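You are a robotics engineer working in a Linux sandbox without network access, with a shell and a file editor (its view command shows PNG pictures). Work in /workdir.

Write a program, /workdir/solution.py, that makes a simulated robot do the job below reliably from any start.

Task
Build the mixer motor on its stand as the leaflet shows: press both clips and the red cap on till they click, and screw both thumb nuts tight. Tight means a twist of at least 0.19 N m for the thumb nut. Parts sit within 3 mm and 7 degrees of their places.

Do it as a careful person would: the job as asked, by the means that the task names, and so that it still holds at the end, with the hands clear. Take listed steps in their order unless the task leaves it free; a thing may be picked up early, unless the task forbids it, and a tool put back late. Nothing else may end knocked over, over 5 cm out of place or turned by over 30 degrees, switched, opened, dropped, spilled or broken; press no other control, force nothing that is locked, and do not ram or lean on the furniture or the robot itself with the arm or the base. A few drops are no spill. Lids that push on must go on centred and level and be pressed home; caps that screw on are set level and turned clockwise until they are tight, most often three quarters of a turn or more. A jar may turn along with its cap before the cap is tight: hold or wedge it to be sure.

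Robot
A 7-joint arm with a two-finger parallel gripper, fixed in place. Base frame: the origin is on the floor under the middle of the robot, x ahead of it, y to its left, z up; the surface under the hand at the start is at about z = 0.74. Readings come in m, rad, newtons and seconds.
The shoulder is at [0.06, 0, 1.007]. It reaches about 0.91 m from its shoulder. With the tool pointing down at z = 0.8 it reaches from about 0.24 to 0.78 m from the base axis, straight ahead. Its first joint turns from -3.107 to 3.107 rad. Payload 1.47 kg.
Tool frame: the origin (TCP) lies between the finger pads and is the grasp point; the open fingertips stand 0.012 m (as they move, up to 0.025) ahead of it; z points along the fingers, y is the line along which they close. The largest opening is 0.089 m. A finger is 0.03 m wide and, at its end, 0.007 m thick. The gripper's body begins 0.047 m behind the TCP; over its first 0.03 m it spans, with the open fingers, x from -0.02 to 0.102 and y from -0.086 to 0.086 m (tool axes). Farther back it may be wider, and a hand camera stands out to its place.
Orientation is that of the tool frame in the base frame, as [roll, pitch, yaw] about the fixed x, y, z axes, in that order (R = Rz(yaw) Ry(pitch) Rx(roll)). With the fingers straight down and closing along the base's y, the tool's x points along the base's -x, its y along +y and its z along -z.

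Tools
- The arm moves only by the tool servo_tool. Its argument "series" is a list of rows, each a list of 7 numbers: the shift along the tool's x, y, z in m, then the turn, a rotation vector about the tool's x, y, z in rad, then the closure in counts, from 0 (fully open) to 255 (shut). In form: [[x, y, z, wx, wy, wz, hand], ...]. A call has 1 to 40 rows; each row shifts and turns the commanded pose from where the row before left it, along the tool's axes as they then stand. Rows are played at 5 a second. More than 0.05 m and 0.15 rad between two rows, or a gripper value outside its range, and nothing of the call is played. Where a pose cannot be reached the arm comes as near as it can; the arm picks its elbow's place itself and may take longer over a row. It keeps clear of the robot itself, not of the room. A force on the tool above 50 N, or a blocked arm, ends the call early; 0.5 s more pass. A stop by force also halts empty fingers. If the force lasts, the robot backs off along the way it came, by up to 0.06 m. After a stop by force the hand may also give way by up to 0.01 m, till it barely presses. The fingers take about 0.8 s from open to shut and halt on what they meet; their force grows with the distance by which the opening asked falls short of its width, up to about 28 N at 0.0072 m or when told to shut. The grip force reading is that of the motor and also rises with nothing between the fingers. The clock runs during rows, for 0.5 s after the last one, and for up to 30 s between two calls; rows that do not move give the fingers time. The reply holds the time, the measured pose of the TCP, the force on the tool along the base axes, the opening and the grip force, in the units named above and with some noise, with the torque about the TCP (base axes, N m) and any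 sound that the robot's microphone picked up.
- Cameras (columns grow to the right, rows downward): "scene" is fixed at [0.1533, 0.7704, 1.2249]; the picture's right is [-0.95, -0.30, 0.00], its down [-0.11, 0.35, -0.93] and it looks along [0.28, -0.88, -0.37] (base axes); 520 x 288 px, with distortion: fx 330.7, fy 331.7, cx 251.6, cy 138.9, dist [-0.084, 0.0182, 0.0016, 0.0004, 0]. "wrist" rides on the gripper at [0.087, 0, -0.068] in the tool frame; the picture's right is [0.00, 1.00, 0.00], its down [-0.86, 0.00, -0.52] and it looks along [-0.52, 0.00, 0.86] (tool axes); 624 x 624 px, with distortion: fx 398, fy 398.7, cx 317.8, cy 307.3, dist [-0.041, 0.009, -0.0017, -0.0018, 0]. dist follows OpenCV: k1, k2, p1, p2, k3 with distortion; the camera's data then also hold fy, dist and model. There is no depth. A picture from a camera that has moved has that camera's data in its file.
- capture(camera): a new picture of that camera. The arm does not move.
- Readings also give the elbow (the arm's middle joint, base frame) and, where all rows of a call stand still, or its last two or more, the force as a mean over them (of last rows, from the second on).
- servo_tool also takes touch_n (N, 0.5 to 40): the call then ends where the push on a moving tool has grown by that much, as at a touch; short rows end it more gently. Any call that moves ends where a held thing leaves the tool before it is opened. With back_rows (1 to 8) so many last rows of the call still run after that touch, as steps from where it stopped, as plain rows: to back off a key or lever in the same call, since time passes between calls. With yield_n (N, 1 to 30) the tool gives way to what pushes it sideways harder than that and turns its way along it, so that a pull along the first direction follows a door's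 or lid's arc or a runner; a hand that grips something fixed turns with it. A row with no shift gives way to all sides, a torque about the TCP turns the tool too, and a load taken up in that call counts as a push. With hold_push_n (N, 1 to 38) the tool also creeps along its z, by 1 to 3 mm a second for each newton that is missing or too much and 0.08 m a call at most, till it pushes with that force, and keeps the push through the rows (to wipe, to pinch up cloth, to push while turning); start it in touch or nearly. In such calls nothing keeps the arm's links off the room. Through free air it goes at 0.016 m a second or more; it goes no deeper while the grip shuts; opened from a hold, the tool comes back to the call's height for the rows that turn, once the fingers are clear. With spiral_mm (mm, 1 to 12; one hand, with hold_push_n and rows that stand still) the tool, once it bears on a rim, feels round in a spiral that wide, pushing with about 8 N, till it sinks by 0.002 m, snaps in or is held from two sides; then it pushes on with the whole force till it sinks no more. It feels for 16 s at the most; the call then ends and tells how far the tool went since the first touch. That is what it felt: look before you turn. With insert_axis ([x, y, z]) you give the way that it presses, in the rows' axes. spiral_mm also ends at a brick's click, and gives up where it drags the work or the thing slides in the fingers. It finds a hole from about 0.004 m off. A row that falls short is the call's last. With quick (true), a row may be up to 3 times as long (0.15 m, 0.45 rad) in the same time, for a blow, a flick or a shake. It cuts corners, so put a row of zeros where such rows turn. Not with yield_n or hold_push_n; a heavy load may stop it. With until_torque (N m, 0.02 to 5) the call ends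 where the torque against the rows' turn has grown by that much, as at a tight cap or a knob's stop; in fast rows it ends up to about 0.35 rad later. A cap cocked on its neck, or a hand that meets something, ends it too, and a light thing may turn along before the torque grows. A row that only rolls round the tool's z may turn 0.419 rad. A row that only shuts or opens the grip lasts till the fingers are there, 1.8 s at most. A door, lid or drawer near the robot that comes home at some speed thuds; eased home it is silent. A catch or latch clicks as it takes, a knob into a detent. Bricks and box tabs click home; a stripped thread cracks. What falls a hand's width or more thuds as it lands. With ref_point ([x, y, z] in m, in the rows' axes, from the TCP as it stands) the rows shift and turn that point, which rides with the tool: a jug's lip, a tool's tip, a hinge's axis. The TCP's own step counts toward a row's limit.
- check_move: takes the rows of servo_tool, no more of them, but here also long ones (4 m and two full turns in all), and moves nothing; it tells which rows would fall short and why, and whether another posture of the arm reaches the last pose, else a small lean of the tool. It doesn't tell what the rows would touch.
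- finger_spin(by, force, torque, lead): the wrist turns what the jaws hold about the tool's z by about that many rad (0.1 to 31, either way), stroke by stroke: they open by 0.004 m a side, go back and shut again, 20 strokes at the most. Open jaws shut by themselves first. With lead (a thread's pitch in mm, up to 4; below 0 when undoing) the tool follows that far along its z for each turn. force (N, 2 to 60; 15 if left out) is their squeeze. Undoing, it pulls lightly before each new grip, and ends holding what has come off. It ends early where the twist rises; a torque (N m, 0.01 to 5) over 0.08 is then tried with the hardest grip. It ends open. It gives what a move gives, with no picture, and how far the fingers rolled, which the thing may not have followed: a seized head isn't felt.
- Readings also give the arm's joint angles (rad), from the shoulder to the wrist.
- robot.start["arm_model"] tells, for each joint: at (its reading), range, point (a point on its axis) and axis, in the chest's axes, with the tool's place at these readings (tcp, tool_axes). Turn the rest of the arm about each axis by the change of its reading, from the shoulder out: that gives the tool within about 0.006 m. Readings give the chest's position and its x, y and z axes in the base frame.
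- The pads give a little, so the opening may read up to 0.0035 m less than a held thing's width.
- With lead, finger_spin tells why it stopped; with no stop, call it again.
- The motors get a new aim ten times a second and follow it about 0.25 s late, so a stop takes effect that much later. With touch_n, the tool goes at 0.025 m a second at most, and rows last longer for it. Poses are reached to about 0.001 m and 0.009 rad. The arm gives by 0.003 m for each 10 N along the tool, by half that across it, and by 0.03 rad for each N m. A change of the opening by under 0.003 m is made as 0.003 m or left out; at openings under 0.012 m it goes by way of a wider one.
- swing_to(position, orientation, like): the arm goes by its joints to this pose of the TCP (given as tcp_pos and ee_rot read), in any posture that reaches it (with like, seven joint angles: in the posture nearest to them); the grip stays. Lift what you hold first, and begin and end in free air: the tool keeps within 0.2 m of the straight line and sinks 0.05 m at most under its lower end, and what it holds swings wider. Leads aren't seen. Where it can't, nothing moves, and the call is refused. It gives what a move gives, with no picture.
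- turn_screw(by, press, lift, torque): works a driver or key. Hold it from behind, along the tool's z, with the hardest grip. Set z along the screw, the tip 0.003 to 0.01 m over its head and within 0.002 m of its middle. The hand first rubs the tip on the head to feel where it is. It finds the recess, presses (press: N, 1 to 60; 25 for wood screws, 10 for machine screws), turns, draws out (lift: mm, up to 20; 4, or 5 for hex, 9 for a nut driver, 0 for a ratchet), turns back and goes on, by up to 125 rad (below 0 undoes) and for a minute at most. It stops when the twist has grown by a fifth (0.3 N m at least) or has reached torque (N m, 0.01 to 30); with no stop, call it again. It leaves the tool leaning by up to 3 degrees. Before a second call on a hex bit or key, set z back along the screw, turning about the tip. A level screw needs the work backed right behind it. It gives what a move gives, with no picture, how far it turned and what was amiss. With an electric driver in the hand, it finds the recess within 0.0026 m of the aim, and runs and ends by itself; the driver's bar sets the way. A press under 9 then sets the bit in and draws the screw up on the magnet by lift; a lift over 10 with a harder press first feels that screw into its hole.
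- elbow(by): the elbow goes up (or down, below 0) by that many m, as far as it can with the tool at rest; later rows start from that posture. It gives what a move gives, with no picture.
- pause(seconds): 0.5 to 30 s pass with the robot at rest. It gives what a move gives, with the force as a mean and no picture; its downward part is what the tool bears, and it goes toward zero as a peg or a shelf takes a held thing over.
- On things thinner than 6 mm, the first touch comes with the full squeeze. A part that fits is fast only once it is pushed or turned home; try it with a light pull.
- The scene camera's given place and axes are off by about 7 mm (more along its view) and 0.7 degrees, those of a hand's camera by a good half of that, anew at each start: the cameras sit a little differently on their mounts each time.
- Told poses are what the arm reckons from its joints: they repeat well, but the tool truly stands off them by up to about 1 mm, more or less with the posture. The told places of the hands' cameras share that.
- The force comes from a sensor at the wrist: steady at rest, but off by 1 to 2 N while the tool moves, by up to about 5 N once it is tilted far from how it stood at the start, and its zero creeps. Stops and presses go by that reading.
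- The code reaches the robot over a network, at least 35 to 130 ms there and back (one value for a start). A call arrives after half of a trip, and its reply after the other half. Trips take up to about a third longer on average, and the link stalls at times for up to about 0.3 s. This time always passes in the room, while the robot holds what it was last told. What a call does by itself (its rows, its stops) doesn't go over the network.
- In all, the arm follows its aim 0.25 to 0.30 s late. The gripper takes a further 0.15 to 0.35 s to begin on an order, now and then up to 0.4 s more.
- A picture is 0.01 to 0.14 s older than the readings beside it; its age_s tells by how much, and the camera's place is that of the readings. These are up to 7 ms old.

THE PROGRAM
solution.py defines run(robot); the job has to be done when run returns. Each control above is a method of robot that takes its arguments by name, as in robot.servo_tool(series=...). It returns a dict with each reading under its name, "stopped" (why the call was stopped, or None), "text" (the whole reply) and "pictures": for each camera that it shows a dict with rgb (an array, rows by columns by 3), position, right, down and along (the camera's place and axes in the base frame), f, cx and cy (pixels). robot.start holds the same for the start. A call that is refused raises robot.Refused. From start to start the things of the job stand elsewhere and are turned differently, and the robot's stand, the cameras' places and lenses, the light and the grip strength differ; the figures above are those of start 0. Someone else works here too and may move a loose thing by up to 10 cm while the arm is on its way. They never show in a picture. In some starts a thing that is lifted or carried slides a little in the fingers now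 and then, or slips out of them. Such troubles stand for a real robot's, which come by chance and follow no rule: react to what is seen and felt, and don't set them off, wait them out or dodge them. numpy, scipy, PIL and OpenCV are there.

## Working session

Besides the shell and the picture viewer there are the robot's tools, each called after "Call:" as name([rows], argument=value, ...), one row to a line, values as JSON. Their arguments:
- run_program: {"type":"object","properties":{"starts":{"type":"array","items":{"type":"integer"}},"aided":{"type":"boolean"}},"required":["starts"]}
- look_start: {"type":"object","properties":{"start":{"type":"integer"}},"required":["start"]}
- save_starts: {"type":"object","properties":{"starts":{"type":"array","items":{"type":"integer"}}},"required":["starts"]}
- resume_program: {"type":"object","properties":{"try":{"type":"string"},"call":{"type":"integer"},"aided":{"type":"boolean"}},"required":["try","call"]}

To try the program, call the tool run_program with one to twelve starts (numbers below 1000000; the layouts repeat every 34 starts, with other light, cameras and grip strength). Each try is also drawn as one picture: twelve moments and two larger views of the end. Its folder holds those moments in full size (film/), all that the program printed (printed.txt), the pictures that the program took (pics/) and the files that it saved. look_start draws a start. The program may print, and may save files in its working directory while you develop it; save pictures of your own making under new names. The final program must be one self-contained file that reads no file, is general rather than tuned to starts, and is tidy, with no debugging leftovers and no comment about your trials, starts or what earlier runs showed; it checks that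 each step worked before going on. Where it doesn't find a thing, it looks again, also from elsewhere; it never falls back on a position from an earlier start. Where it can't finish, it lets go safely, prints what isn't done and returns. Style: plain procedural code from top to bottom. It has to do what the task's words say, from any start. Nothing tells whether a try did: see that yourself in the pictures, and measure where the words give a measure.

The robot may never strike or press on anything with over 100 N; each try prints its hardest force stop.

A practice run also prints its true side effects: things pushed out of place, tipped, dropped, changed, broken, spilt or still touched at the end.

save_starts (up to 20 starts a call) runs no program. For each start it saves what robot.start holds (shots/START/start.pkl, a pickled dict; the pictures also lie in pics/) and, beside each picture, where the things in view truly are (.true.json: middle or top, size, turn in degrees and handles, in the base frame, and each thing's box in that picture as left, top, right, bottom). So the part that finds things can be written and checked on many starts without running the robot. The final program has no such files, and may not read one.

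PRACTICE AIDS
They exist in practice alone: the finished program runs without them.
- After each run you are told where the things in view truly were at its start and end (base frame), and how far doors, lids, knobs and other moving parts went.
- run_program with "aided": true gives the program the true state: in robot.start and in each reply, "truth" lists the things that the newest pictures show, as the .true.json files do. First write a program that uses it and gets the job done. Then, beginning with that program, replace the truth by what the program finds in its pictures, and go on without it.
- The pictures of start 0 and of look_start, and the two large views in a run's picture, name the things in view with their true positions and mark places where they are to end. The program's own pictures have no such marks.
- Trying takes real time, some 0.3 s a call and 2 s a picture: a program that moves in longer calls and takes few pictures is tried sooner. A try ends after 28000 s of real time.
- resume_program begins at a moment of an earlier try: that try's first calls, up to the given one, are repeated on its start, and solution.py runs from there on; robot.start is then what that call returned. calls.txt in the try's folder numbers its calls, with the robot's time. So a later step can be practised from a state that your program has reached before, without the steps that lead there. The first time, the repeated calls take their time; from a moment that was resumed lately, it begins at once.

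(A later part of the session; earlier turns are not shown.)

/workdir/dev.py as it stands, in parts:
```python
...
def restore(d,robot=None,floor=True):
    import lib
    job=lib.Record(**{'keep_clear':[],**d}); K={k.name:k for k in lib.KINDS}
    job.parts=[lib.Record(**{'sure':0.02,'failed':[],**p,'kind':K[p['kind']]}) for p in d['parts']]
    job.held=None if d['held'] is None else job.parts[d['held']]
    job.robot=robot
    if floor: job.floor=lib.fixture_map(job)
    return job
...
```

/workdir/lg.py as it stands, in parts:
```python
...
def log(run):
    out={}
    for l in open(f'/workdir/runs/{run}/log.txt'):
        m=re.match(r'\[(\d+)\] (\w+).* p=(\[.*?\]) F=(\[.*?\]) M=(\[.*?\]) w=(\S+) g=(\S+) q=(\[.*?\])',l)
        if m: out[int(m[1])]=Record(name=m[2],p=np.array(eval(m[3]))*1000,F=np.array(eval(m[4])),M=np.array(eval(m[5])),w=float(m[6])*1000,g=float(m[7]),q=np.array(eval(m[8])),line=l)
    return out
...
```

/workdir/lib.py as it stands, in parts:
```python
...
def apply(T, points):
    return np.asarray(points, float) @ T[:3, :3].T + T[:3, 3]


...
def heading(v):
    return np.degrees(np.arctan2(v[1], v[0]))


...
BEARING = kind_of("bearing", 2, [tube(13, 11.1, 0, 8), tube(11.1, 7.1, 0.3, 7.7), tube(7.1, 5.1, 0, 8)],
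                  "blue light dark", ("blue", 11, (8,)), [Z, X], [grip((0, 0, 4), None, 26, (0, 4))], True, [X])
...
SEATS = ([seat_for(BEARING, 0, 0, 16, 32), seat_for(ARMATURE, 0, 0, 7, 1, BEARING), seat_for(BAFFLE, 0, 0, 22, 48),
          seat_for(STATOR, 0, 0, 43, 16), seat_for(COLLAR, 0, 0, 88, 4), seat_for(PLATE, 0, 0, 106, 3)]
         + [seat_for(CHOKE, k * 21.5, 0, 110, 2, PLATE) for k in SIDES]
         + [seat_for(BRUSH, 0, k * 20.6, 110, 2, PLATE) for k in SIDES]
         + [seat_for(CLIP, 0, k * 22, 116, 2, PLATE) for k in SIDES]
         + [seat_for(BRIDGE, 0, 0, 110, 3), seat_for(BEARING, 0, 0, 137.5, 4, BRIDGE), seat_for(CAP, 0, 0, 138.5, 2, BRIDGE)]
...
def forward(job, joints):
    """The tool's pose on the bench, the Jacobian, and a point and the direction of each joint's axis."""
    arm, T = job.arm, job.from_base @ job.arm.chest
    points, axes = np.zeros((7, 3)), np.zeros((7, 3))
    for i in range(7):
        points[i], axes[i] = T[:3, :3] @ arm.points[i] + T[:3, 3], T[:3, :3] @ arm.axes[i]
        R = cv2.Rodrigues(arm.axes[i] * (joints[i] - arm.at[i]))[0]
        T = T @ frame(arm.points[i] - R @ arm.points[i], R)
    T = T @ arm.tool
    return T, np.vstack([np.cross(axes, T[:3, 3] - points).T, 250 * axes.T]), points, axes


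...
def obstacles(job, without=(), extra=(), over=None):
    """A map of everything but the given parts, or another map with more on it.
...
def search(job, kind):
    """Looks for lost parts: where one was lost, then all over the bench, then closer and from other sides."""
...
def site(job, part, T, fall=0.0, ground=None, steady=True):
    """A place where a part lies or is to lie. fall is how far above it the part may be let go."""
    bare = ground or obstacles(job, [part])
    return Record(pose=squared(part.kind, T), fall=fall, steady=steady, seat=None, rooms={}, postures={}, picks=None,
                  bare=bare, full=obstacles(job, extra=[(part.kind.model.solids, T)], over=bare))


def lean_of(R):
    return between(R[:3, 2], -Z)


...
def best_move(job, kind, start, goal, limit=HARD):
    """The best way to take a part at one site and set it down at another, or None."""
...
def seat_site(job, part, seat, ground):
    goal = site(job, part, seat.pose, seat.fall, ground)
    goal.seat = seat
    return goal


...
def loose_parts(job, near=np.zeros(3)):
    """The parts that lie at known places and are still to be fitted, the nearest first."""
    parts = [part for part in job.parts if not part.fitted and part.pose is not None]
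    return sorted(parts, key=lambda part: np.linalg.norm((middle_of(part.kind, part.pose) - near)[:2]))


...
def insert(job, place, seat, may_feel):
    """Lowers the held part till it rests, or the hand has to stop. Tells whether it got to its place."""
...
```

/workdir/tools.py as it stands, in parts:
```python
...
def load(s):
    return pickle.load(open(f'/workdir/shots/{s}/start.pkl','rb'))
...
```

```bash
cd /workdir && sed -n '/checkpoint 10/,/checkpoint 11/p' runs/027_start150/printed.txt | cut -c1-190 | head -40;  sed -n '/checkpoint 6/,$p' runs/027_start155/printed.txt | cut -c1-190 | head -40
```

```text
== checkpoint 10 at call 276
[276 362s] PLAN clip 1.85 w 17.6 lean 1 3 lift 0.0 seat
[279 366s] refit 0.71 [1.61 3.41] [ -70.98 -175.19    6.41] 0.0 T[-0.7,0.2,0.1]
[282 369s] refit 0.7 [1.49 3.41] [ -70.99 -175.22    6.53] 0.0 T[-0.7,0.3,-0.1]
[285 374s] grip 17.6 17.6 28.1 [ 0.2 -0.7  1.1] [-0.1  -0.05  1.51]
   [288] swing_to {'heard': 'thud'}
Trying again: the clip has slipped.
   [289] pause {'heard': 'thud'}
[295 387s] find clip [0.16] []
[307 400s] find clip [0. 0. 0.] []
[307 400s] PLAN clip 2.37 w 17.6 lean 10 10 lift 0.0 seat
[310 407s] refit 0.76 [0.66 1.3 ] [-293.5   177.46    6.43] 0.0 T[-1.2,0.2,0.,]
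[313 411s] refit 0.71 [0.51 1.01] [-293.78  177.25    6.77] 0.0 T[-1.,,0.4,-0.3]
[316 415s] grip 17.6 17.6 28.1 [ 0.1  0.  -0.4] [-0.15 -0.16  0.03]
   [320] swing_to {'heard': 'thud'}
Trying again: the clip has slipped.
[332 439s] find clip [0.6 0.  0.  0.  0.  0. ] [[-296.0, 274.0, 6.0]]
[344 451s] find clip [0.21 0.   0.  ] []
[344 451s] PLAN clip 16.56 w 17.6 lean 30 60 lift 2.49 [151.61 -46.05   6.5 ]
[350 466s] refit 0.67 [1.2  0.79] [-294.65  274.58    6.33] 180.0 T[-1.6,-0.7,0.1] tilt180
[354 470s] refit 0.61 [0.73 0.36] [-295.02  274.09    6.77] 180.0 T[-1.2,-0.2,-0.3] tilt180
[357 474s] grip 17.6 17.6 28.3 [ 0.2 -0.2  0.1] [-0.01 -0.36 -0.4 ]
[361] REFUSED swing_to it found no way there; nothing moved
[365 492s] hold 0.61 0.0 [-0.6   0.04  0.22] [0.18 0.01] T[-0.5,-0.7,1.2] tilt90
[367 494s] set -0.41 True [ 0.89 -0.04] [152.54 -46.06   7.6 ]
[369 496s] PLAN clip 12.43 w 17.6 lean 35 55 lift 0.0 seat
[374 504s] refit 0.71 [3.04 2.3 ] [153.27 -42.92   6.09] 92.3 T[0.5,1.8,0.4] tilt90
[377 507s] refit 0.7 [2.66 0.25] [153.54 -42.62   6.53] 90.0 T[0.2,1.5,-0.1] tilt90
[380 511s] grip 17.6 17.6 27.7 [-0.2 -0.2 -0.7] [ 0.25 -0.15 -0.06]
[385 520s] hold 0.64 0.0 [-0.44  0.08 -0.06] [-0.    0.04] T[-0.1,-0.5,2.2]
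[385 520s] host 0.58 [0.07 0.88 0.53] -0.18
[387 522s] set -1.87 False [ 0.21 -0.01] [  0.15 -21.12 115.79]
   [397] servo_tool {'heard': 'snap'}
[397 531s] press True 10.0 [-1.6 -2.7 14.2] [-0.    0.91 -1.77]
[403 535s] host 0.57 [0.08 0.44 0.28] -0.07
[403 535s] inspect 0.64 0.65 [0.06 0.13 1.9 ] 1.94 true T[-0.4,0.6,1.,]
== checkpoint 11 at call 403
== checkpoint 6 at call 179
[179 276s] PLAN choke 7.57 w 10.6 lean 10 10 lift 0.07 [148.42 -47.06   5.24]
[183 286s] refit 0.74 [1.15 1.02] [-99.38 -37.91   5.26] 90.0 T[0.9,0.3,0.7] tilt90
[186 290s] refit 0.62 [1.14 1.09] [-99.15 -36.99   5.94] 89.17 T[0.6,-0.6,0.1] tilt90
[189 293s] grip 10.9 10.6 27.9 [-0.3  0.1  0.1] [-0.51 -0.2   0.1 ]
[196 303s] hold 0.5 0.0 [-0.62 -0.   -0.33] [-0.13 -0.01] T[0.4,0.7,0.3] tilt89
[198 306s] set 0.81 True [0.57 0.23] [148.99 -46.88   6.46]
[200 308s] PLAN choke 15.9 w 10.6 lean 60 30 lift 0.0 seat
[205 316s] refit 0.73 [1.79 0.46] [154.18 -38.22   5.26] 90.0 T[0.5,-1.6,0.8] tilt90
[207 320s] refit 0.63 [1.02 1.37] [154.38 -39.52   6.05] 88.75 T[0.2,-0.3,-0.,] tilt90
[210 324s] grip 10.9 10.6 28.2 [-0.3  0.1  0.1] [-0.75 -0.22 -0.29]
[213] REFUSED swing_to it found no way there; nothing moved
   [214] servo_tool {'heard': 'thud', 'stopped in row 22': 'the held thing left the tool; the commanded pose is now the measured one'}
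Trying again: the choke has slipped.
[224 343s] find choke [0.63] [[15.0, 69.0, 6.0]]
[224 343s] PLAN choke 2.26 w 10.6 lean 0 0 lift 0.0 seat
[229 355s] refit 0.64 [1.03 0.  ] [-405.47 -172.25    9.03] 0.0 T[1.1,0.4,1.,]
[232 358s] refit 0.65 [1.72 0.96] [-404.82 -172.16    9.68] 0.96 T[0.4,0.3,0.3]
[235 362s] grip 10.9 10.6 27.6 [-0.2  0.   0.3] [-0.03  0.12  0.15]
[242 370s] hold 0.58 0.0 [-0.79  0.08 -0.26] [ 0.02 -0.03] T[-0.3,-1.2,-0.,] tilt1
[242 370s] host 0.53 [ 0.66 -0.54  0.67] -0.08
[244 374s] set 0.98 True [0.35 0.43] [-20.42  -0.1  111.66]
[249 377s] host 0.54 [ 0.37 -0.3   1.  ] -0.49
[249 377s] inspect 0.58 0.59 [-0.29 -0.28  1.17] 0.63 true T[0.7,-0.6,2.,]
== checkpoint 7 at call 249
Trying again: no way was found to take the choke.
[258 396s] find choke [0.71] [[14.0, 69.0, 5.0]]
Trying again: no way was found to take the choke.
[269 417s] find choke [0.67] [[15.0, 69.0, 5.0]]
Trying again: no way was found to take the choke.
[291 453s] find choke [0.66] [[15.0, 69.0, 6.0]]
Trying again: no way was found to take the choke.
[310 485s] END 7
                                                                                                                                                                                              
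```

```bash
cd /workdir && cat > t51.py <<'EOF'
import glob,re,pickle,numpy as np,lib
from lib import *
for f in sorted(glob.glob('runs/0*_start*/printed.txt')):
    run=f.split('/')[1]
    if run[:3] in('023',) or not glob.glob(f'runs/{run}/cp_0.pkl') or int(run[:3])<17: continue
    L=open(f).read().split('\n')
    fb=pickle.load(open(f'runs/{run}/cp_0.pkl','rb'))[1]['from_base']
    log={int(m[1]):l for l in open(f'runs/{run}/log.txt') if (m:=re.match(r'\[(\d+)\]',l))}
    for i,l in enumerate(L):
        if 'has slipped' in l:
            name=re.search('the (.*) has',l)[1]
            g=max(j for j in range(i) if '] grip' in L[j]); n=int(re.match(r'\[(\d+)',L[g])[1])
            w0=float(re.search(r' w=([0-9.]+)',log[n])[1]); k=n+1
            while k in log and ('capture' in log[k] or abs(float(re.search(r' w=([0-9.]+)',log[k])[1])-w0)<0.0025 and 'left the tool' not in log[k]): k+=1
            P=lambda k:apply(fb,np.array(eval(re.search(r' p=(\[.*?\])',log[k])[1]))*1000).round()
            k0=max(j for j in range(n,k) if 'capture' not in log.get(j,'capture'))
            fnd=next((x for x in L[i:i+12] if f'find {name}' in x and '[[' in x),'')
            end=[x for x in L if 'END' in x]
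            print(run,name,'grip',P(n),'before',P(k0),log[k].split()[1],'after',P(k),'thud' if 'thud' in ' '.join(L[g:i+2]) else '',re.sub(r'.*\[\[','[[',fnd),end[-1].split()[-1] if end else '')
EOF
OMP_NUM_THREADS=1 python t51.py 2>&1 | cut -c1-200; for r in 017 018 019 020 021 022 024 026 027; do for f in runs/${r}_start*/printed.txt; do awk '/checkpoint 1 at/{exit} /PLAN bearing.*seat/{p=$0} /inspect/{if(p){sub(/.*PLAN bearing/,"",p); sub(/.*inspect/,"",$0); print p, "|", $1,$2, $NF; p=""}}' $f; done; done | awk '{print $5,$6,"lift",int($8),$11,$12,$13}' | sort -n | awk '{printf "%s; ", $0}'
```

```text
019_start2 thumb nut grip [-281. -162.   43.] before [-37.  -0. 191.] servo_tool after [-39.   0. 212.]   15
019_start2 thumb nut grip [-37.  -0. 187.] before [-37.  -0. 187.] servo_tool after [-37.   0. 226.]  [[-40.0, -54.0, 18.0]] 15
019_start3 thumb nut grip [-206. -120.   53.] before [-38.  -1. 192.] servo_tool after [-38.   2. 213.]  [[368.0, 146.0, 13.0], [405.0, 161.0, 13.0], [332.0, 131.0, 13.0]] 15
019_start3 thumb nut grip [-202. -113.   53.] before [-39.  -2. 189.] servo_tool after [-43.  -3. 231.]  [[56.0, 92.0, 33.0]] 15
019_start4 stator grip [131. -84.  57.] before [132. -83. 100.] servo_tool after [131. -84. 106.]  [[182.0, -79.0, 30.0]] 3
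020_start1 bridge grip [350.  72.  49.] before [350.  72.  49.] servo_tool after [349.  72.  88.]  [[340.0, 76.0, 17.0]] 17
020_start11 choke grip [-402.  -40.   38.] before [-402.  -40.   90.] swing_to after [-250.    4.  141.]  [[-316.0, -4.0, 19.0]] 12
020_start6 bridge grip [95. 12. 42.] before [95. 11. 82.] servo_tool after [ 95.  11. 197.] thud [[64.0, -85.0, 17.0]] 0
020_start8 brush grip [-305.  -93.   43.] before [-305.  -93.   89.] swing_to after [-138.  -29.  163.]  [[-172.0, -23.0, 18.0]] 8
022_start17 brush plate grip [315.   8.  30.] before [315.   8.  30.] servo_tool after [315.   9.  70.]  [[330.0, 40.0, 6.0]] 17
022_start22 thumb nut grip [ 218. -145.   43.] before [ 218. -145.   43.] servo_tool after [ 218. -145.   84.]  [[204.0, -133.0, 13.0]] 17
022_start23 clip grip [-172. -172.   29.] before [-173. -172.  179.] swing_to after [-119.  -38.  197.] thud [[-58.0, -63.0, 7.0]] 12
024_start53 brush grip [ 7. 52. 40.] before [  5.  51. 188.] swing_to after [-309.  109.  189.] thud [[-332.0, 8.0, 13.0]] 17
024_start53 bearing grip [-324.  226.   29.] before [-317.  191.  261.] swing_to after [-176.  144.  274.] thud [[-102.0, 81.0, 9.0]] 17
Traceback (most recent call last):
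  File "/workdir/t51.py", line 19, in <module>
    print(run,name,'grip',P(n),'before',P(k0),log[k].split()[1],'after',P(k),'thud' if 'thud' in ' '.join(L[g:i+2]) else '',re.sub(r'.*\[\[','[[',fnd),end[-1].split()[-1] if end else '')
                                              ~~~^^^
KeyError: 501
0 0 lift 30 0.76 0.76 T[0.2,0.5,0.9]; 0 0 lift 31 0.37 0.5 tilt19; 0 0 lift 31 0.4 0.46 tilt16; 0 0 lift 31 0.73 0.76 T[-1.2,-0.7,0.5]; 0 0 lift 31 0.75 0.75 T[-0.5,0.5,1.1]; 0 0 lift 31 0.75 0.75 T[0.8,0.3,1.4]; 0 0 lift 31 0.75 0.76 T[-0.9,0.7,0.7]; 0 0 lift 31 0.75 0.76 T[0.5,0.5,0.8]; 0 0 lift 31 0.76 0.76 T[-0.4,-0.2,1.5]; 0 0 lift 31 0.76 0.76 T[-0.5,0.5,1.,]; 0 0 lift 31 0.76 0.77 T[0.,0.4,1.3]; 0 0 lift 31 0.76 0.77 T[0.3,-0.5,0.8]; 0 0 lift 31 0.76 0.79 T[0.7,-1.,,0.3]; 0 0 lift 31 0.77 0.77 T[-53.8,-99.8,-16.1]; 0 0 lift 31 0.77 0.78 T[-0.,-0.5,0.8]; 0 0 lift 31 0.77 0.78 T[-0.1,-0.,,1.5]; 0 0 lift 31 0.77 0.78 T[-0.3,-0.6,0.3]; 0 0 lift 31 0.77 0.78 T[-0.4,0.4,1.3]; 0 0 lift 31 0.77 0.78 T[0.,0.2,1.2]; 0 0 lift 31 0.77 0.78 T[0.1,-0.2,0.8]; 0 0 lift 31 0.77 0.78 T[0.3,-0.1,0.6]; 0 0 lift 31 0.77 0.78 T[0.6,-0.6,1.1]; 0 0 lift 31 0.77 0.79 T[-0.3,-0.3,1.,]; 0 0 lift 31 0.77 0.79 T[-0.8,-0.6,1.1]; 0 0 lift 31 0.77 0.79 T[-0.8,0.8,0.9]; 0 0 lift 31 0.77 0.79 T[0.7,-0.6,0.4]; 0 0 lift 31 0.78 0.79 T[-0.8,0.,,1.4]; 0 0 lift 31 0.78 0.79 T[-0.9,0.6,1.3]; 0 0 lift 31 0.78 0.79 T[1.,0.6,1.4]; 0 0 lift 31 0.78 0.8 T[-1.9,0.,,0.2]; 0 0 lift 31 0.79 0.79 T[0.6,0.8,1.1]; 0 0 lift 31 0.79 0.8 T[-1.,-0.6,1.,]; 0 0 lift 31 0.79 0.8 T[0.3,-0.5,1.,]; 0 0 lift 31 0.79 0.8 T[0.7,-1.1,0.4]; 0 0 lift 31 0.8 0.8 T[-0.1,-0.6,0.9]; 0 0 lift 31 0.81 0.82 T[0.1,0.4,0.8]; 0 0 lift 31 0.83 0.83 T[0.4,0.7,1.4]; 0 0 lift 31 0.83 0.83 T[0.4,1.3,1.5]; 0 0 lift 31 0.84 0.84 T[-0.4,-0.1,1.4]; 0 34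 lift 12 0.66 0.67 T[-0.,,0.3,1.1]; 10 21 lift 14 0.7 0.7 T[-0.4,-0.3,1.5]; 10 21 lift 18 0.68 0.68 T[-0.5,0.4,1.,]; 20 20 lift 12 0.65 0.66 T[-0.,,0.9,2.1]; 20 20 lift 12 0.74 0.75 T[0.7,-0.1,2.2]; 20 20 lift 12 0.79 0.79 T[1.,-0.8,1.1]; 20 20 lift 12 0.81 0.82 T[-0.,,0.1,1.5]; 21 0 lift 31 0.81 0.82 T[-1.2,-0.2,1.3]; 25 2 lift 28 0.73 0.78 T[0.6,-0.3,1.6]; 30 64 lift 3 0.74 0.74 T[-0.8,0.1,1.2]; 50 50 lift 4 0.8 0.81 T[0.2,0.,0.2]; 50 50 lift 5 0.71 0.72 T[-1.5,-1.4,0.1]; 50 50 lift 5 0.71 0.73 T[-1.4,-0.6,0.7]; 50 50 lift 5 0.72 0.73 T[0.3,-0.9,1.2]; 50 50 lift 5 0.73 0.75 T[0.2,-0.3,1.7]; 50 50 lift 5 0.75 0.76 T[0.2,0.5,1.4]; 50 50 lift 5 0.76 0.77 T[-0.9,-0.3,1.2]; 50 50 lift 5 0.77 0.78 T[-0.6,-1.3,0.5]; 50 50 lift 5 0.79 0.79 T[-0.1,-0.2,1.8]; 50 50 lift 5 0.8 0.81 T[0.4,-0.6,2.,]; 
```

```bash
cd /workdir && sed -i 's/^            P=lambda/            if k not in log: k+=1\n            if k not in log: continue\n            P=lambda/; s/while k in log and (.capture. in log\[k\] or/while k<max(log) and (k not in log or "capture" in log[k] or/' t51.py && OMP_NUM_THREADS=1 python t51.py 2>&1 | cut -c1-200 | tail -n +15
cat > t52.py <<'EOF'
import pickle,lib,dev,numpy as np,sys
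from lib import *
for run in ('027_start148','027_start140','027_start145','027_start153'):
    job=dev.restore(pickle.load(open(f'runs/{run}/cp_0.pkl','rb'))[1])
    for fall in (6,10,14,18,24,32):
        SEATS[0].fall=fall; out=[]
        for part in [p for p in loose_parts(job) if p.kind is BEARING]:
            ground=obstacles(job,[part]); m=best_move(job,BEARING,site(job,part,part.pose,ground=ground),seat_site(job,part,SEATS[0],ground))
            out.append(m and (round(float(m.cost),1),round(lean_of(m.pick)),round(lean_of(m.place)),round(float(m.lift),1),round(heading(m.place[:3,1]))))
        print(run,fall,out)
EOF
OMP_NUM_THREADS=1 python t52.py
```

```text
024_start53 bearing grip [-104.   70.   31.] before [-103.   69.  220.] servo_tool after [140.   7. 279.] thud [[134.0, 51.0, 4.0]] 17
024_start60 armature grip [-64. -24. 137.] before [-64. -24. 137.] servo_tool after [-64. -24. 178.]  [[-172.0, -24.0, 29.0]] 17
024_start63 thumb nut grip [ 268. -165.   40.] before [ 268. -165.   40.] servo_tool after [ 268. -164.   81.]  [[282.0, -168.0, 14.0]] 17
026_start109 bearing grip [-35. -46.  37.] before [-36. -47.  75.] servo_tool after [-36. -46. 200.] thud [[137.0, -104.0, 4.0]] 16
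026_start109 thumb nut grip [-212.   86.   36.] before [-212.   86.   36.] servo_tool after [-212.   86.   76.]  [[-297.0, 79.0, 16.0]] 16
026_start109 thumb nut grip [197. -65.  29.] before [197. -65. 120.] swing_to after [336. -45. 113.]   16
026_start130 brush grip [78.  4. 41.] before [78.  4. 41.] servo_tool after [79.  4. 80.]  [[78.0, -7.0, 4.0]] 17
026_start130 bridge grip [348. 100.  48.] before [348. 100.  48.] servo_tool after [348.  99.  88.]  [[346.0, 94.0, 17.0]] 17
027_start145 clip grip [192. -80.  27.] before [192. -80.  27.] servo_tool after [192. -80.  66.]  [[196.0, -78.0, 7.0]] 17
027_start150 clip grip [ -75. -179.   26.] before [ -75. -179.   81.] swing_to after [ -19. -107.  153.] thud [[-296.0, 274.0, 6.0]] 11
027_start150 clip grip [-289.  170.   28.] before [-289.  171.  220.] swing_to after [-203.  148.  235.] thud [[-296.0, 274.0, 6.0]] 11
027_start151 collar grip [ 337. -134.   26.] before [ 337. -134.  100.] swing_to after [263. -79. 138.]  [[308.0, -115.0, 9.0]] 17
027_start154 thumb nut grip [-278.  -48.   52.] before [-278.  -48.   92.] servo_tool after [-279.  -48.  220.]  [[-230.0, -53.0, 23.0]] 17
027_start155 choke grip [141. -56.  27.] before [142. -56. 280.] servo_tool after [-17.  37. 262.] thud [[15.0, 69.0, 6.0]] 7
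027_start148 6 [(23.7, 60, 60, 5.7, 15), (24.6, 60, 60, 5.7, 15)]
027_start148 10 [(22.5, 60, 60, 5.7, 15), (23.4, 60, 60, 5.7, 15)]
027_start148 14 [(21.9, 60, 60, 5.7, 15), (22.8, 60, 60, 5.7, 15)]
027_start148 18 [(21.5, 60, 60, 5.7, 15), (22.5, 60, 60, 5.7, 15)]
027_start148 24 [(20.4, 45, 45, 23.7, 0), (22.1, 60, 60, 5.7, 15)]
027_start148 32 [(8.4, 0, 0, 31.7, -90), (8.6, 0, 0, 31.0, -90)]
027_start140 6 [(19.1, 50, 50, 5.7, 0), (19.2, 50, 50, 5.7, 0)]
027_start140 10 [(17.9, 50, 50, 5.7, 0), (18.0, 50, 50, 5.7, 0)]
027_start140 14 [(13.7, 20, 20, 12.2, 0), (17.4, 50, 50, 5.7, 0)]
027_start140 18 [(13.0, 20, 20, 12.2, 0), (17.1, 50, 50, 5.7, 0)]
027_start140 24 [(12.3, 20, 20, 12.2, 0), (16.7, 50, 50, 5.7, 0)]
027_start140 32 [(11.2, 0, 0, 31.9, 90), (8.4, 0, 0, 31.7, -90)]
027_start145 6 [(18.6, 50, 50, 4.8, 0), (18.7, 50, 50, 4.8, 0)]
027_start145 10 [(17.2, 50, 50, 6.4, 0), (17.7, 50, 50, 4.8, 0)]
027_start145 14 [(16.6, 50, 50, 6.4, 0), (17.2, 50, 50, 4.8, 0)]
027_start145 18 [(16.2, 50, 50, 6.4, 0), (16.9, 50, 50, 4.8, 0)]
027_start145 24 [(15.8, 50, 50, 6.4, 0), (16.6, 50, 50, 4.8, 0)]
027_start145 32 [(8.4, 0, 0, 31.7, -90), (8.5, 0, 0, 31.0, -90)]
027_start153 6 [(20.4, 20, 51, 5.7, 0), (19.1, 50, 50, 5.7, 0)]
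027_start153 10 [(19.2, 25, 56, 5.9, 0), (17.9, 50, 50, 5.7, 0)]
027_start153 14 [(12.5, 10, 21, 12.6, 180), (13.8, 25, 25, 12.9, 0)]
027_start153 18 [(11.8, 10, 21, 12.6, 180), (13.0, 25, 25, 12.9, 0)]
027_start153 24 [(11.0, 10, 21, 12.6, 180), (12.2, 25, 25, 12.9, 0)]
027_start153 32 [(10.4, 10, 21, 14.3, 180), (8.6, 0, 0, 31.0, -90)]
```

```bash
cd /workdir
cat > solution.py <<'EOF'
import sys; sys.path.insert(0,'/workdir')
import numpy as np
def nut(robot):
    r=robot.capture(camera='scene'); r2=robot.capture(camera='wrist')
    out=[]
    for t in (r.get('truth') or [])+(r2.get('truth') or []):
        if t['name']=='thumb nut' and t['centre'][2]>0.85: out.append({k:v for k,v in t.items() if k not in('box','name','size','handles')})
    return out[-1:] 
def show(tag,r,robot=None):
    print(tag,'t',r['time_s'],'z',r['tcp_pos'][2],'yaw',r['ee_rot'][2],'M',r['moment'],'w',r['grip_width'],'g',r['grasp_force'],'q',r['joint angles'][2],r['joint angles'][6],r.get('fingers rolled'),r.get('strokes'),r['stopped'],nut(robot) if robot else '',flush=True)
def run(robot):
    show('start',robot.start,robot)
    for i in range(5):
        r=robot.finger_spin(by=31,torque=0.07,lead=1.0); show('spin',r,robot)
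        if r['stopped']: print(r['text'][:900]); break
    for rep in range(3):
        q7=r['joint angles'][6]
        back=-(q7+1.5); n=int(abs(back)/0.4)+1
        r=robot.servo_tool(series=[[0,0,0,0,0,back/n,140]]*n); show('back',r)
        r=robot.servo_tool(series=[[0,0,0,0,0,0,255]]); show('shut',r,robot)
        for i in range(12):
            r=robot.servo_tool(series=[[0,0,0,0,0,0.15,255]]*2+[[0,0,0,0,0,0,255]]*3); show('turn',r,robot)
        r=robot.servo_tool(series=[[0,0,0,0,0,0,140]]); show('open',r,robot)
    print(' '*3000+'.')
EOF
echo ok
```

```text
ok
```

Call:
resume_program(try="runs/027_start140", call=437, aided=true)

```text
start 140: the program ran to its end; ended at 801 s after 140 calls; force stops 0; side effects: none; picture: runs/028_start140/film.png
truly, at the start (base frame, m): motor bearing middle [0.525, 0.2, 0.75], turned -38.0 degrees; motor bearing middle [0.459, 0.158, 0.744], turned 134.0 degrees; mixer armature middle [0.149, 0.395, 0.81], turned 168.0 degrees; air baffle middle [0.392, 0.205, 0.755], turned 86.0 degrees; wound stator middle [0.55, 0.117, 0.767], turned -118.0 degrees; insulating collar middle [0.632, -0.004, 0.749], turned 163.0 degrees; brush plate middle [0.747, 0.058, 0.746], turned 151.0 degrees; motor brush middle [0.591, 0.196, 0.748], turned -54.0 degrees; motor brush middle [0.158, 0.477, 0.748], turned -12.0 degrees; bearing bridge middle [0.847, 0.181, 0.757], turned -151.0 degrees; brush clip middle [0.311, 0.325, 0.755], turned 118.0 degrees; thumb nut middle [0.432, 0.354, 0.763], turned -97.0 degrees; brush clip middle [0.496, 0.361, 0.746], turned -137.0 degrees; thumb nut middle [0.446, 0.607, 0.754], turned 116.0 degrees; bearing cap middle [0.33, 0.456, 0.756], turned 28.0 degrees
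truly, at the end (base frame, m): mixer armature middle [0.516, 0.269, 0.817], turned 168.0 degrees; air baffle middle [0.516, 0.268, 0.777], turned -46.0 degrees; wound stator middle [0.517, 0.268, 0.81], turned -45.0 degrees; insulating collar middle [0.517, 0.269, 0.837], turned 135.0 degrees; brush plate middle [0.517, 0.269, 0.852], turned 135.0 degrees; motor brush middle [0.502, 0.255, 0.859], turned 135.0 degrees; copper choke middle [0.532, 0.254, 0.86], turned 64.0 degrees; bearing bridge middle [0.516, 0.268, 0.867], turned 135.0 degrees; thumb nut middle [0.489, 0.296, 0.892], turned -134.0 degrees; brush clip middle [0.502, 0.254, 0.863], turned 135.0 degrees; thumb nut middle [0.446, 0.607, 0.754], turned 116.0 degrees; bearing cap middle [0.516, 0.269, 0.885], turned 13.0 degrees; motor leaflet middle [0.664, 0.388, 0.873], turned -45.0 degrees; motor parts board middle [0.318, 0.417, 0.753], turned -45.0 degrees
                                                                                                                                                                                                                                                                                                                                                                                                                                                                                                                                                                                                                                                                                                                                                                                                                                                                                                                                                                                                                                                                                                                                                                                                                                                                                                                                                                                                                                                                                                                 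                                                                                                                                                                                                                                                                                                                                                                                                                                                                                                                                                                                                                                                                                                                                                                                                                                                                                                                                                                                                                                                                                 .
```

```bash
cd /workdir; sed -E "s/'centre': //; s/, 'tilt': [0-9]+//; s/ None None None//" runs/028_start140/printed.txt | cut -c1-330 | grep -v '^ *\.$' | head -64
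```

```text
start t 552.1 z 0.9273 yaw 0.005 M [-0.07, 0.04, 0.0] w 0.0255 g 26.8 q -0.052 0.592 [{[0.489, 0.296, 0.898], 'yaw': -98.0, 'foot_top_z': [0.884, 0.912]}]
spin t 616.1 z 0.9251 yaw -2.096 M [0.03, 0.02, -0.01] w 0.0388 g 0.1 q -0.014 2.7 17.802 7 None [{[0.489, 0.296, 0.895], 'yaw': -41.0, 'foot_top_z': [0.881, 0.909]}]
spin t 677.5 z 0.9217 yaw -2.103 M [0.01, 0.03, -0.01] w 0.0384 g 0.1 q 0.016 2.71 15.708 6 None [{[0.489, 0.296, 0.892], 'yaw': 135.0, 'foot_top_z': [0.878, 0.906]}]
spin t 713.2 z 0.9208 yaw 0.916 M [-0.04, 0.07, -0.01] w 0.0384 g 0.0 q 0.314 -0.25 4.049 4 the twist at the wrist rose to the torque asked for [{[0.489, 0.296, 0.892], 'yaw': -112.0, 'foot_top_z': [0.878, 0.906]}]
time_s: 713.2
tcp_pos: [0.4898, 0.2962, 0.9208]
ee_rot: [-3.136, 0.023, 0.916]
contact_force: [0.5, 0.3, 0.2]
mean force: [0.4, 0.19, 0.22]
moment: [-0.04, 0.07, -0.01]
grip_width: 0.0384
grasp_force: 0.0
joint angles: [0.316, 0.243, 0.314, 1.881, -0.087, 1.054, -0.25]
elbow: [0.168, 0.0519, 1.2788]
chest position: [0.0001, 0.0, 1.0069]
chest axes: [[1.0, 0.0, 0.0], [0.0, 1.0, 0.0], [0.0, 0.0, 1.0]]
fingers rolled: 4.049
strokes: 4
stopped: the twist at the wrist rose to the torque asked for
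back t 715.0 z 0.9212 yaw 2.175 M [-0.11, 0.1, -0.01] w 0.0384 g 0.1 q 0.449 -1.48 
shut t 716.4 z 0.9208 yaw 2.173 M [-0.03, 0.03, -0.02] w 0.0258 g 26.7 q 0.449 -1.478 [{[0.489, 0.296, 0.892], 'yaw': -112.0, 'foot_top_z': [0.878, 0.906]}]
turn t 718.3 z 0.9208 yaw 1.871 M [0.03, 0.0, 0.07] w 0.0251 g 26.9 q 0.415 -1.182 [{[0.489, 0.296, 0.892], 'yaw': -117.0, 'foot_top_z': [0.878, 0.906]}]
turn t 720.2 z 0.9207 yaw 1.571 M [0.01, 0.03, 0.14] w 0.0258 g 27.1 q 0.382 -0.894 [{[0.489, 0.296, 0.892], 'yaw': -126.0, 'foot_top_z': [0.878, 0.906]}]
turn t 722.1 z 0.9207 yaw 1.265 M [-0.06, -0.03, -0.06] w 0.0255 g 27.3 q 0.351 -0.595 [{[0.489, 0.296, 0.892], 'yaw': -126.0, 'foot_top_z': [0.878, 0.906]}]
turn t 724.1 z 0.9206 yaw 0.972 M [-0.09, -0.01, 0.1] w 0.0258 g 27.0 q 0.319 -0.305 [{[0.489, 0.296, 0.892], 'yaw': -127.0, 'foot_top_z': [0.878, 0.906]}]
turn t 726.2 z 0.9205 yaw 0.675 M [-0.03, 0.07, 0.04] w 0.0251 g 26.3 q 0.29 -0.016 [{[0.489, 0.296, 0.892], 'yaw': -127.0, 'foot_top_z': [0.878, 0.906]}]
turn t 728.1 z 0.9205 yaw 0.37 M [0.02, 0.1, 0.03] w 0.0258 g 27.0 q 0.258 0.283 [{[0.489, 0.296, 0.892], 'yaw': -128.0, 'foot_top_z': [0.878, 0.906]}]
turn t 730.1 z 0.9204 yaw 0.075 M [0.04, 0.1, 0.1] w 0.0251 g 26.8 q 0.229 0.574 [{[0.489, 0.296, 0.892], 'yaw': -128.0, 'foot_top_z': [0.878, 0.906]}]
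turn t 732.8 z 0.9205 yaw -0.232 M [-0.02, 0.02, 0.0] w 0.0258 g 26.9 q 0.199 0.869 [{[0.489, 0.296, 0.892], 'yaw': -128.0, 'foot_top_z': [0.878, 0.906]}]
turn t 734.7 z 0.9212 yaw -0.525 M [0.06, 0.04, 0.13] w 0.0255 g 27.1 q 0.171 1.155 [{[0.489, 0.296, 0.892], 'yaw': -129.0, 'foot_top_z': [0.878, 0.906]}]
turn t 737.4 z 0.9215 yaw -0.827 M [0.02, 0.05, -0.05] w 0.0255 g 26.8 q 0.14 1.457 [{[0.489, 0.296, 0.892], 'yaw': -129.0, 'foot_top_z': [0.878, 0.906]}]
turn t 739.3 z 0.9212 yaw -1.126 M [0.0, 0.03, 0.13] w 0.0258 g 26.8 q 0.112 1.752 [{[0.489, 0.296, 0.892], 'yaw': -129.0, 'foot_top_z': [0.878, 0.906]}]
turn t 741.2 z 0.9212 yaw -1.431 M [0.01, -0.04, -0.07] w 0.0251 g 27.4 q 0.082 2.051 [{[0.489, 0.296, 0.892], 'yaw': -129.0, 'foot_top_z': [0.878, 0.906]}]
open t 743.0 z 0.9212 yaw -1.431 M [0.0, 0.01, -0.01] w 0.0395 g 0.0 q 0.082 2.051 [{[0.489, 0.296, 0.892], 'yaw': -129.0, 'foot_top_z': [0.878, 0.906]}]
back t 745.8 z 0.9212 yaw 2.124 M [-0.04, 0.06, -0.01] w 0.0395 g 0.1 q 0.443 -1.429 
shut t 747.2 z 0.9211 yaw 2.124 M [-0.04, -0.01, 0.04] w 0.0255 g 26.4 q 0.443 -1.429 [{[0.489, 0.296, 0.892], 'yaw': -129.0, 'foot_top_z': [0.878, 0.906]}]
turn t 749.2 z 0.9211 yaw 1.827 M [-0.02, -0.01, 0.0] w 0.0258 g 27.3 q 0.41 -1.14 [{[0.489, 0.296, 0.892], 'yaw': -129.0, 'foot_top_z': [0.878, 0.906]}]
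turn t 751.1 z 0.9211 yaw 1.525 M [-0.02, 0.07, 0.08] w 0.0255 g 26.8 q 0.379 -0.852 [{[0.489, 0.296, 0.892], 'yaw': -130.0, 'foot_top_z': [0.878, 0.906]}]
turn t 753.0 z 0.9211 yaw 1.224 M [-0.02, 0.12, -0.07] w 0.0255 g 27.2 q 0.346 -0.55 [{[0.489, 0.296, 0.892], 'yaw': -130.0, 'foot_top_z': [0.878, 0.906]}]
turn t 754.9 z 0.921 yaw 0.927 M [-0.1, -0.01, 0.13] w 0.0258 g 26.9 q 0.316 -0.265 [{[0.489, 0.296, 0.892], 'yaw': -130.0, 'foot_top_z': [0.878, 0.906]}]
turn t 756.9 z 0.9209 yaw 0.625 M [-0.11, 0.0, -0.03] w 0.0251 g 26.9 q 0.284 0.035 [{[0.489, 0.296, 0.892], 'yaw': -130.0, 'foot_top_z': [0.878, 0.906]}]
turn t 758.8 z 0.9208 yaw 0.325 M [0.07, 0.08, 0.04] w 0.0258 g 26.8 q 0.255 0.325 [{[0.489, 0.296, 0.892], 'yaw': -131.0, 'foot_top_z': [0.878, 0.906]}]
turn t 760.7 z 0.9207 yaw 0.026 M [0.02, 0.06, 0.14] w 0.0251 g 26.9 q 0.225 0.618 [{[0.489, 0.296, 0.892], 'yaw': -131.0, 'foot_top_z': [0.878, 0.906]}]
turn t 762.7 z 0.9208 yaw -0.274 M [0.07, 0.04, 0.01] w 0.0258 g 26.9 q 0.195 0.915 [{[0.489, 0.296, 0.892], 'yaw': -131.0, 'foot_top_z': [0.878, 0.906]}]
turn t 764.6 z 0.9208 yaw -0.569 M [-0.01, -0.02, 0.11] w 0.0255 g 27.0 q 0.166 1.201 [{[0.489, 0.296, 0.892], 'yaw': -131.0, 'foot_top_z': [0.878, 0.906]}]
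turn t 766.5 z 0.9208 yaw -0.878 M [0.02, -0.07, -0.05] w 0.0255 g 26.8 q 0.136 1.506 [{[0.489, 0.296, 0.892], 'yaw': -131.0, 'foot_top_z': [0.878, 0.906]}]
turn t 768.4 z 0.9209 yaw -1.169 M [-0.01, 0.02, 0.14] w 0.0258 g 26.8 q 0.11 1.794 [{[0.489, 0.296, 0.892], 'yaw': -132.0, 'foot_top_z': [0.878, 0.906]}]
turn t 770.4 z 0.9208 yaw -1.479 M [-0.08, 0.03, -0.03] w 0.0251 g 26.5 q 0.079 2.1 [{[0.489, 0.296, 0.892], 'yaw': -132.0, 'foot_top_z': [0.878, 0.906]}]
open t 771.9 z 0.921 yaw -1.479 M [-0.05, 0.0, -0.01] w 0.0403 g 0.0 q 0.079 2.1 [{[0.489, 0.296, 0.892], 'yaw': -132.0, 'foot_top_z': [0.878, 0.906]}]
back t 774.9 z 0.9204 yaw 2.129 M [-0.05, 0.04, -0.01] w 0.0403 g 0.1 q 0.445 -1.435 
shut t 776.3 z 0.9209 yaw 2.128 M [-0.07, 0.05, 0.03] w 0.0251 g 26.9 q 0.445 -1.433 [{[0.489, 0.296, 0.892], 'yaw': -132.0, 'foot_top_z': [0.878, 0.906]}]
turn t 778.2 z 0.9209 yaw 1.826 M [-0.03, 0.0, 0.08] w 0.0258 g 27.0 q 0.412 -1.138 [{[0.489, 0.296, 0.892], 'yaw': -132.0, 'foot_top_z': [0.878, 0.906]}]
turn t 780.2 z 0.9211 yaw 1.527 M [0.0, -0.04, 0.11] w 0.0255 g 26.8 q 0.38 -0.852 [{[0.489, 0.296, 0.892], 'yaw': -132.0, 'foot_top_z': [0.878, 0.906]}]
turn t 782.1 z 0.921 yaw 1.225 M [-0.02, 0.11, -0.06] w 0.0255 g 26.9 q 0.347 -0.55 [{[0.489, 0.296, 0.892], 'yaw': -132.0, 'foot_top_z': [0.878, 0.906]}]
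turn t 784.0 z 0.921 yaw 0.93 M [-0.09, -0.02, 0.15] w 0.0255 g 26.7 q 0.316 -0.267 [{[0.489, 0.296, 0.892], 'yaw': -133.0, 'foot_top_z': [0.878, 0.906]}]
turn t 786.0 z 0.9208 yaw 0.628 M [-0.05, 0.07, -0.13] w 0.0255 g 27.2 q 0.286 0.028 [{[0.489, 0.296, 0.892], 'yaw': -133.0, 'foot_top_z': [0.878, 0.906]}]
turn t 787.9 z 0.9207 yaw 0.33 M [-0.07, -0.05, 0.11] w 0.0258 g 25.8 q 0.255 0.321 [{[0.489, 0.296, 0.892], 'yaw': -133.0, 'foot_top_z': [0.878, 0.906]}]
turn t 789.8 z 0.9206 yaw 0.03 M [0.05, 0.03, 0.1] w 0.0251 g 26.6 q 0.225 0.616 [{[0.489, 0.296, 0.892], 'yaw': -133.0, 'foot_top_z': [0.878, 0.906]}]
turn t 791.8 z 0.9206 yaw -0.272 M [-0.03, 0.05, 0.0] w 0.0258 g 26.7 q 0.195 0.909 [{[0.489, 0.296, 0.892], 'yaw': -133.0, 'foot_top_z': [0.878, 0.906]}]
turn t 793.7 z 0.9206 yaw -0.572 M [-0.04, 0.03, 0.16] w 0.0255 g 26.8 q 0.168 1.206 [{[0.489, 0.296, 0.892], 'yaw': -133.0, 'foot_top_z': [0.878, 0.906]}]
turn t 795.6 z 0.9207 yaw -0.873 M [-0.06, 0.06, -0.01] w 0.0258 g 27.0 q 0.138 1.504 [{[0.489, 0.296, 0.892], 'yaw': -133.0, 'foot_top_z': [0.878, 0.906]}]
turn t 797.6 z 0.9207 yaw -1.168 M [-0.02, -0.04, 0.12] w 0.0258 g 26.9 q 0.11 1.789 [{[0.489, 0.296, 0.892], 'yaw': -134.0, 'foot_top_z': [0.878, 0.906]}]
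turn t 799.6 z 0.9207 yaw -1.477 M [-0.03, -0.07, -0.06] w 0.0255 g 26.8 q 0.08 2.094 [{[0.489, 0.296, 0.892], 'yaw': -134.0, 'foot_top_z': [0.878, 0.906]}]
open t 801.1 z 0.9208 yaw -1.477 M [-0.08, 0.01, -0.01] w 0.0395 g 0.0 q 0.079 2.093 [{[0.489, 0.296, 0.892], 'yaw': -134.0, 'foot_top_z': [0.878, 0.906]}]
```

```bash
cd /workdir && grep -n finger_spin runs/028_start140/calls.txt; ls -l --time-style=full-iso runs/028_start140/ | cut -c30-; ls -l --time-style=full-iso solution.py; cat > solution.py <<'EOF'
import sys; sys.path.insert(0,'/workdir')
import numpy as np
def nut(robot):
    r=robot.capture(camera='wrist')
    return [t['yaw'] for t in (r.get('truth') or []) if t['name']=='thumb nut' and t['centre'][2]>0.85]
def show(tag,r,robot=None):
    print(tag,'t',r['time_s'],'yaw',round(np.degrees(r['ee_rot'][2])),'M',r['moment'][2],'w',r['grip_width'],'q',r['joint angles'][2],r['joint angles'][6],r.get('fingers rolled') or '',r.get('strokes') or '',str(r['stopped'])[:60],nut(robot) if robot else '',flush=True)
def run(robot):
    show('start',robot.start,robot)
    for i in range(5):
        r=robot.finger_spin(by=31,torque=0.07,lead=1.0); show('spin',r,robot)
        if r['stopped']: break
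    for tq in (0.1,0.13,0.16,0.19,0.22,0.25,0.28,0.31,0.35):
        q7=r['joint angles'][6]
        if q7>1:
            r=robot.servo_tool(series=[[0,0,0,0,0,-0.4,140]]*5)
        r=robot.servo_tool(series=[[0,0,0,0,0,0,255]]); show('shut',r)
        r=robot.servo_tool(series=[[0,0,0,0,0,0.04,255]]*25,until_torque=tq); show(f'turn {tq}',r,robot)
        r=robot.servo_tool(series=[[0,0,0,0,0,0,140]])
    for tq in (0.2,0.23,0.26,0.3):
        r=robot.finger_spin(by=3,torque=tq,lead=1.0); show(f'spin {tq}',r,robot)
    print(' '*3000+'.')
EOF
```

```text
440:440 616.1 s finger_spin
443:443 677.5 s finger_spin
446:446 713.2 s finger_spin

434 1970-01-01 00:00:00.000000000 +0000 calls.txt
096 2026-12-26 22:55:58.136550083 +0000 film
704 1970-01-01 00:00:00.000000000 +0000 film.png
288 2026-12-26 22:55:26.487133276 +0000 pics
631 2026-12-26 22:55:26.504548926 +0000 printed.txt
381 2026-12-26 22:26:09.559591257 +0000 solution.py
-rw-r--r-- 1 agent agent 1381 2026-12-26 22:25:18.104104354 +0000 solution.py
```

Call:
resume_program(try="runs/027_start140", call=437, aided=true)

```text
start 140: the program ran to its end; ended at 822 s after 52 calls; force stops 0; side effects: none; picture: runs/029_start140/film.png
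truly, at the start (base frame, m): motor bearing middle [0.525, 0.2, 0.75], turned -38.0 degrees; motor bearing middle [0.459, 0.158, 0.744], turned 134.0 degrees; mixer armature middle [0.149, 0.395, 0.81], turned 168.0 degrees; air baffle middle [0.392, 0.205, 0.755], turned 86.0 degrees; wound stator middle [0.55, 0.117, 0.767], turned -118.0 degrees; insulating collar middle [0.632, -0.004, 0.749], turned 163.0 degrees; brush plate middle [0.747, 0.058, 0.746], turned 151.0 degrees; motor brush middle [0.591, 0.196, 0.748], turned -54.0 degrees; motor brush middle [0.158, 0.477, 0.748], turned -12.0 degrees; bearing bridge middle [0.847, 0.181, 0.757], turned -151.0 degrees; brush clip middle [0.311, 0.325, 0.755], turned 118.0 degrees; thumb nut middle [0.432, 0.354, 0.763], turned -97.0 degrees; brush clip middle [0.496, 0.361, 0.746], turned -137.0 degrees; thumb nut middle [0.446, 0.607, 0.754], turned 116.0 degrees; bearing cap middle [0.33, 0.456, 0.756], turned 28.0 degrees
truly, at the end (base frame, m): mixer armature middle [0.516, 0.269, 0.817], turned 168.0 degrees; air baffle middle [0.516, 0.268, 0.777], turned -46.0 degrees; wound stator middle [0.517, 0.268, 0.81], turned -45.0 degrees; insulating collar middle [0.517, 0.269, 0.837], turned 135.0 degrees; brush plate middle [0.517, 0.269, 0.852], turned 135.0 degrees; motor brush middle [0.531, 0.284, 0.859], turned -45.0 degrees; copper choke middle [0.532, 0.254, 0.86], turned 64.0 degrees; bearing bridge middle [0.516, 0.268, 0.867], turned 135.0 degrees; brush clip middle [0.531, 0.284, 0.863], turned 135.0 degrees; thumb nut middle [0.489, 0.296, 0.892], turned -133.0 degrees; brush clip middle [0.502, 0.254, 0.863], turned 135.0 degrees; thumb nut middle [0.446, 0.607, 0.754], turned 116.0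 degrees; bearing cap middle [0.516, 0.269, 0.885], turned 13.0 degrees; motor leaflet middle [0.664, 0.388, 0.873], turned -45.0 degrees; motor parts board middle [0.318, 0.417, 0.753], turned -45.0 degrees
                                                                                                                                                                                                                                                                                                                                                                                                                                                                                                                                                                                                                                                                                                                                                                                                                                                                                                                                                                                                                                                                                                                                                                                                                                                                                                                                                                                                                                                                                                                                                                                                                                                                                                                                                                                                                                                                                                                                                                                                                                                                                                                                                                                                                                                                                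                                                                                                                                                                                                                                                                                                                  .
```

```bash
cd /workdir; grep -v '^ *\.$' runs/029_start140/printed.txt | grep -v ^shut | cut -c1-200
```

```text
start t 552.1 yaw 0 M 0.0 w 0.0255 q -0.052 0.592   None [-98.0]
spin t 615.0 yaw -120 M -0.01 w 0.0388 q -0.016 2.698 17.802 7 None [-40.0]
spin t 676.4 yaw -121 M -0.01 w 0.0384 q 0.026 2.704 15.708 6 None [135.0]
spin t 711.4 yaw 52 M -0.01 w 0.0384 q 0.311 -0.262 4.049 4 the twist at the wrist rose to the torque asked for [-113.0]
turn 0.1 t 713.9 yaw 52 M -0.12 w 0.0251 q 0.311 -0.251   stopped in row 2: the torque grew by the amount asked; the c [-113.0]
turn 0.13 t 717.8 yaw 51 M -0.12 w 0.0251 q 0.311 -0.244   stopped in row 2: the torque grew by the amount asked; the c [-114.0]
turn 0.16 t 721.9 yaw 50 M -0.12 w 0.0251 q 0.307 -0.227   stopped in row 3: the torque grew by the amount asked; the c [-114.0]
turn 0.19 t 726.0 yaw 49 M -0.1 w 0.0251 q 0.305 -0.201   stopped in row 3: the torque grew by the amount asked; the c [-116.0]
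turn 0.22 t 729.9 yaw 46 M -0.04 w 0.0251 q 0.3 -0.147   stopped in row 3: the torque grew by the amount asked; the c [-119.0]
turn 0.25 t 733.9 yaw 42 M -0.05 w 0.0251 q 0.293 -0.079   stopped in row 3: the torque grew by the amount asked; the c [-122.0]
turn 0.28 t 741.7 yaw 6 M 0.0 w 0.0251 q 0.234 0.539   stopped in row 17: the torque grew by the amount asked; the  [-126.0]
turn 0.31 t 751.4 yaw -51 M 0.06 w 0.0251 q 0.141 1.522   None [-128.0]
turn 0.35 t 762.8 yaw 6 M 0.09 w 0.0251 q 0.236 0.538   None [-130.0]
spin 0.2 t 776.6 yaw 3 M -0.01 w 0.0384 q 0.232 0.581 0.017 2 the twist at the wrist rose to the torque asked for [-130.0]
spin 0.23 t 789.1 yaw 1 M -0.01 w 0.0388 q 0.229 0.62 0.017 2 the twist at the wrist rose to the torque asked for [-131.0]
spin 0.26 t 803.3 yaw 29 M -0.01 w 0.0388 q 0.274 0.147 0.524 2 the twist at the wrist rose to the torque asked for [-131.0]
spin 0.3 t 821.3 yaw -23 M -0.01 w 0.0388 q 0.19 1.038 3.002 3 None [-133.0]
```

```bash
cd /workdir && grep -v '^ *\.$' runs/029_start140/printed.txt | grep  ^shut | cut -c1-100; grep -h "slip" runs/0*/printed.txt | grep "about 0" | cut -c1-150
```

```text
shut t 713.0 yaw 52 M -0.02 w 0.0251 q 0.311 -0.262   None 
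shut t 716.8 yaw 52 M -0.01 w 0.0251 q 0.311 -0.258   None 
shut t 720.8 yaw 51 M -0.01 w 0.0251 q 0.311 -0.246   None 
shut t 724.9 yaw 50 M -0.01 w 0.0251 q 0.309 -0.229   None 
shut t 728.7 yaw 49 M -0.04 w 0.0251 q 0.305 -0.202   None 
shut t 732.6 yaw 46 M 0.01 w 0.0251 q 0.3 -0.147   None 
shut t 736.8 yaw 42 M 0.01 w 0.0251 q 0.295 -0.08   None 
shut t 744.5 yaw 6 M 0.01 w 0.0251 q 0.236 0.538   None 
shut t 755.9 yaw 63 M 0.03 w 0.0255 q 0.332 -0.445   None 
[466 913s] spin 2.44 [ 37.48   0.07 182.68] it turns too hard, or the strokes slip, at about 0.25 N m
[510 996s] spin 2.44 [ 37.66   0.27 183.42] it turns too hard, or the strokes slip, at about 0.25 N m
[557 994s] spin 2.27 [ 37.61   0.73 181.54] it turns too hard, or the strokes slip, at about 0.25 N m
```

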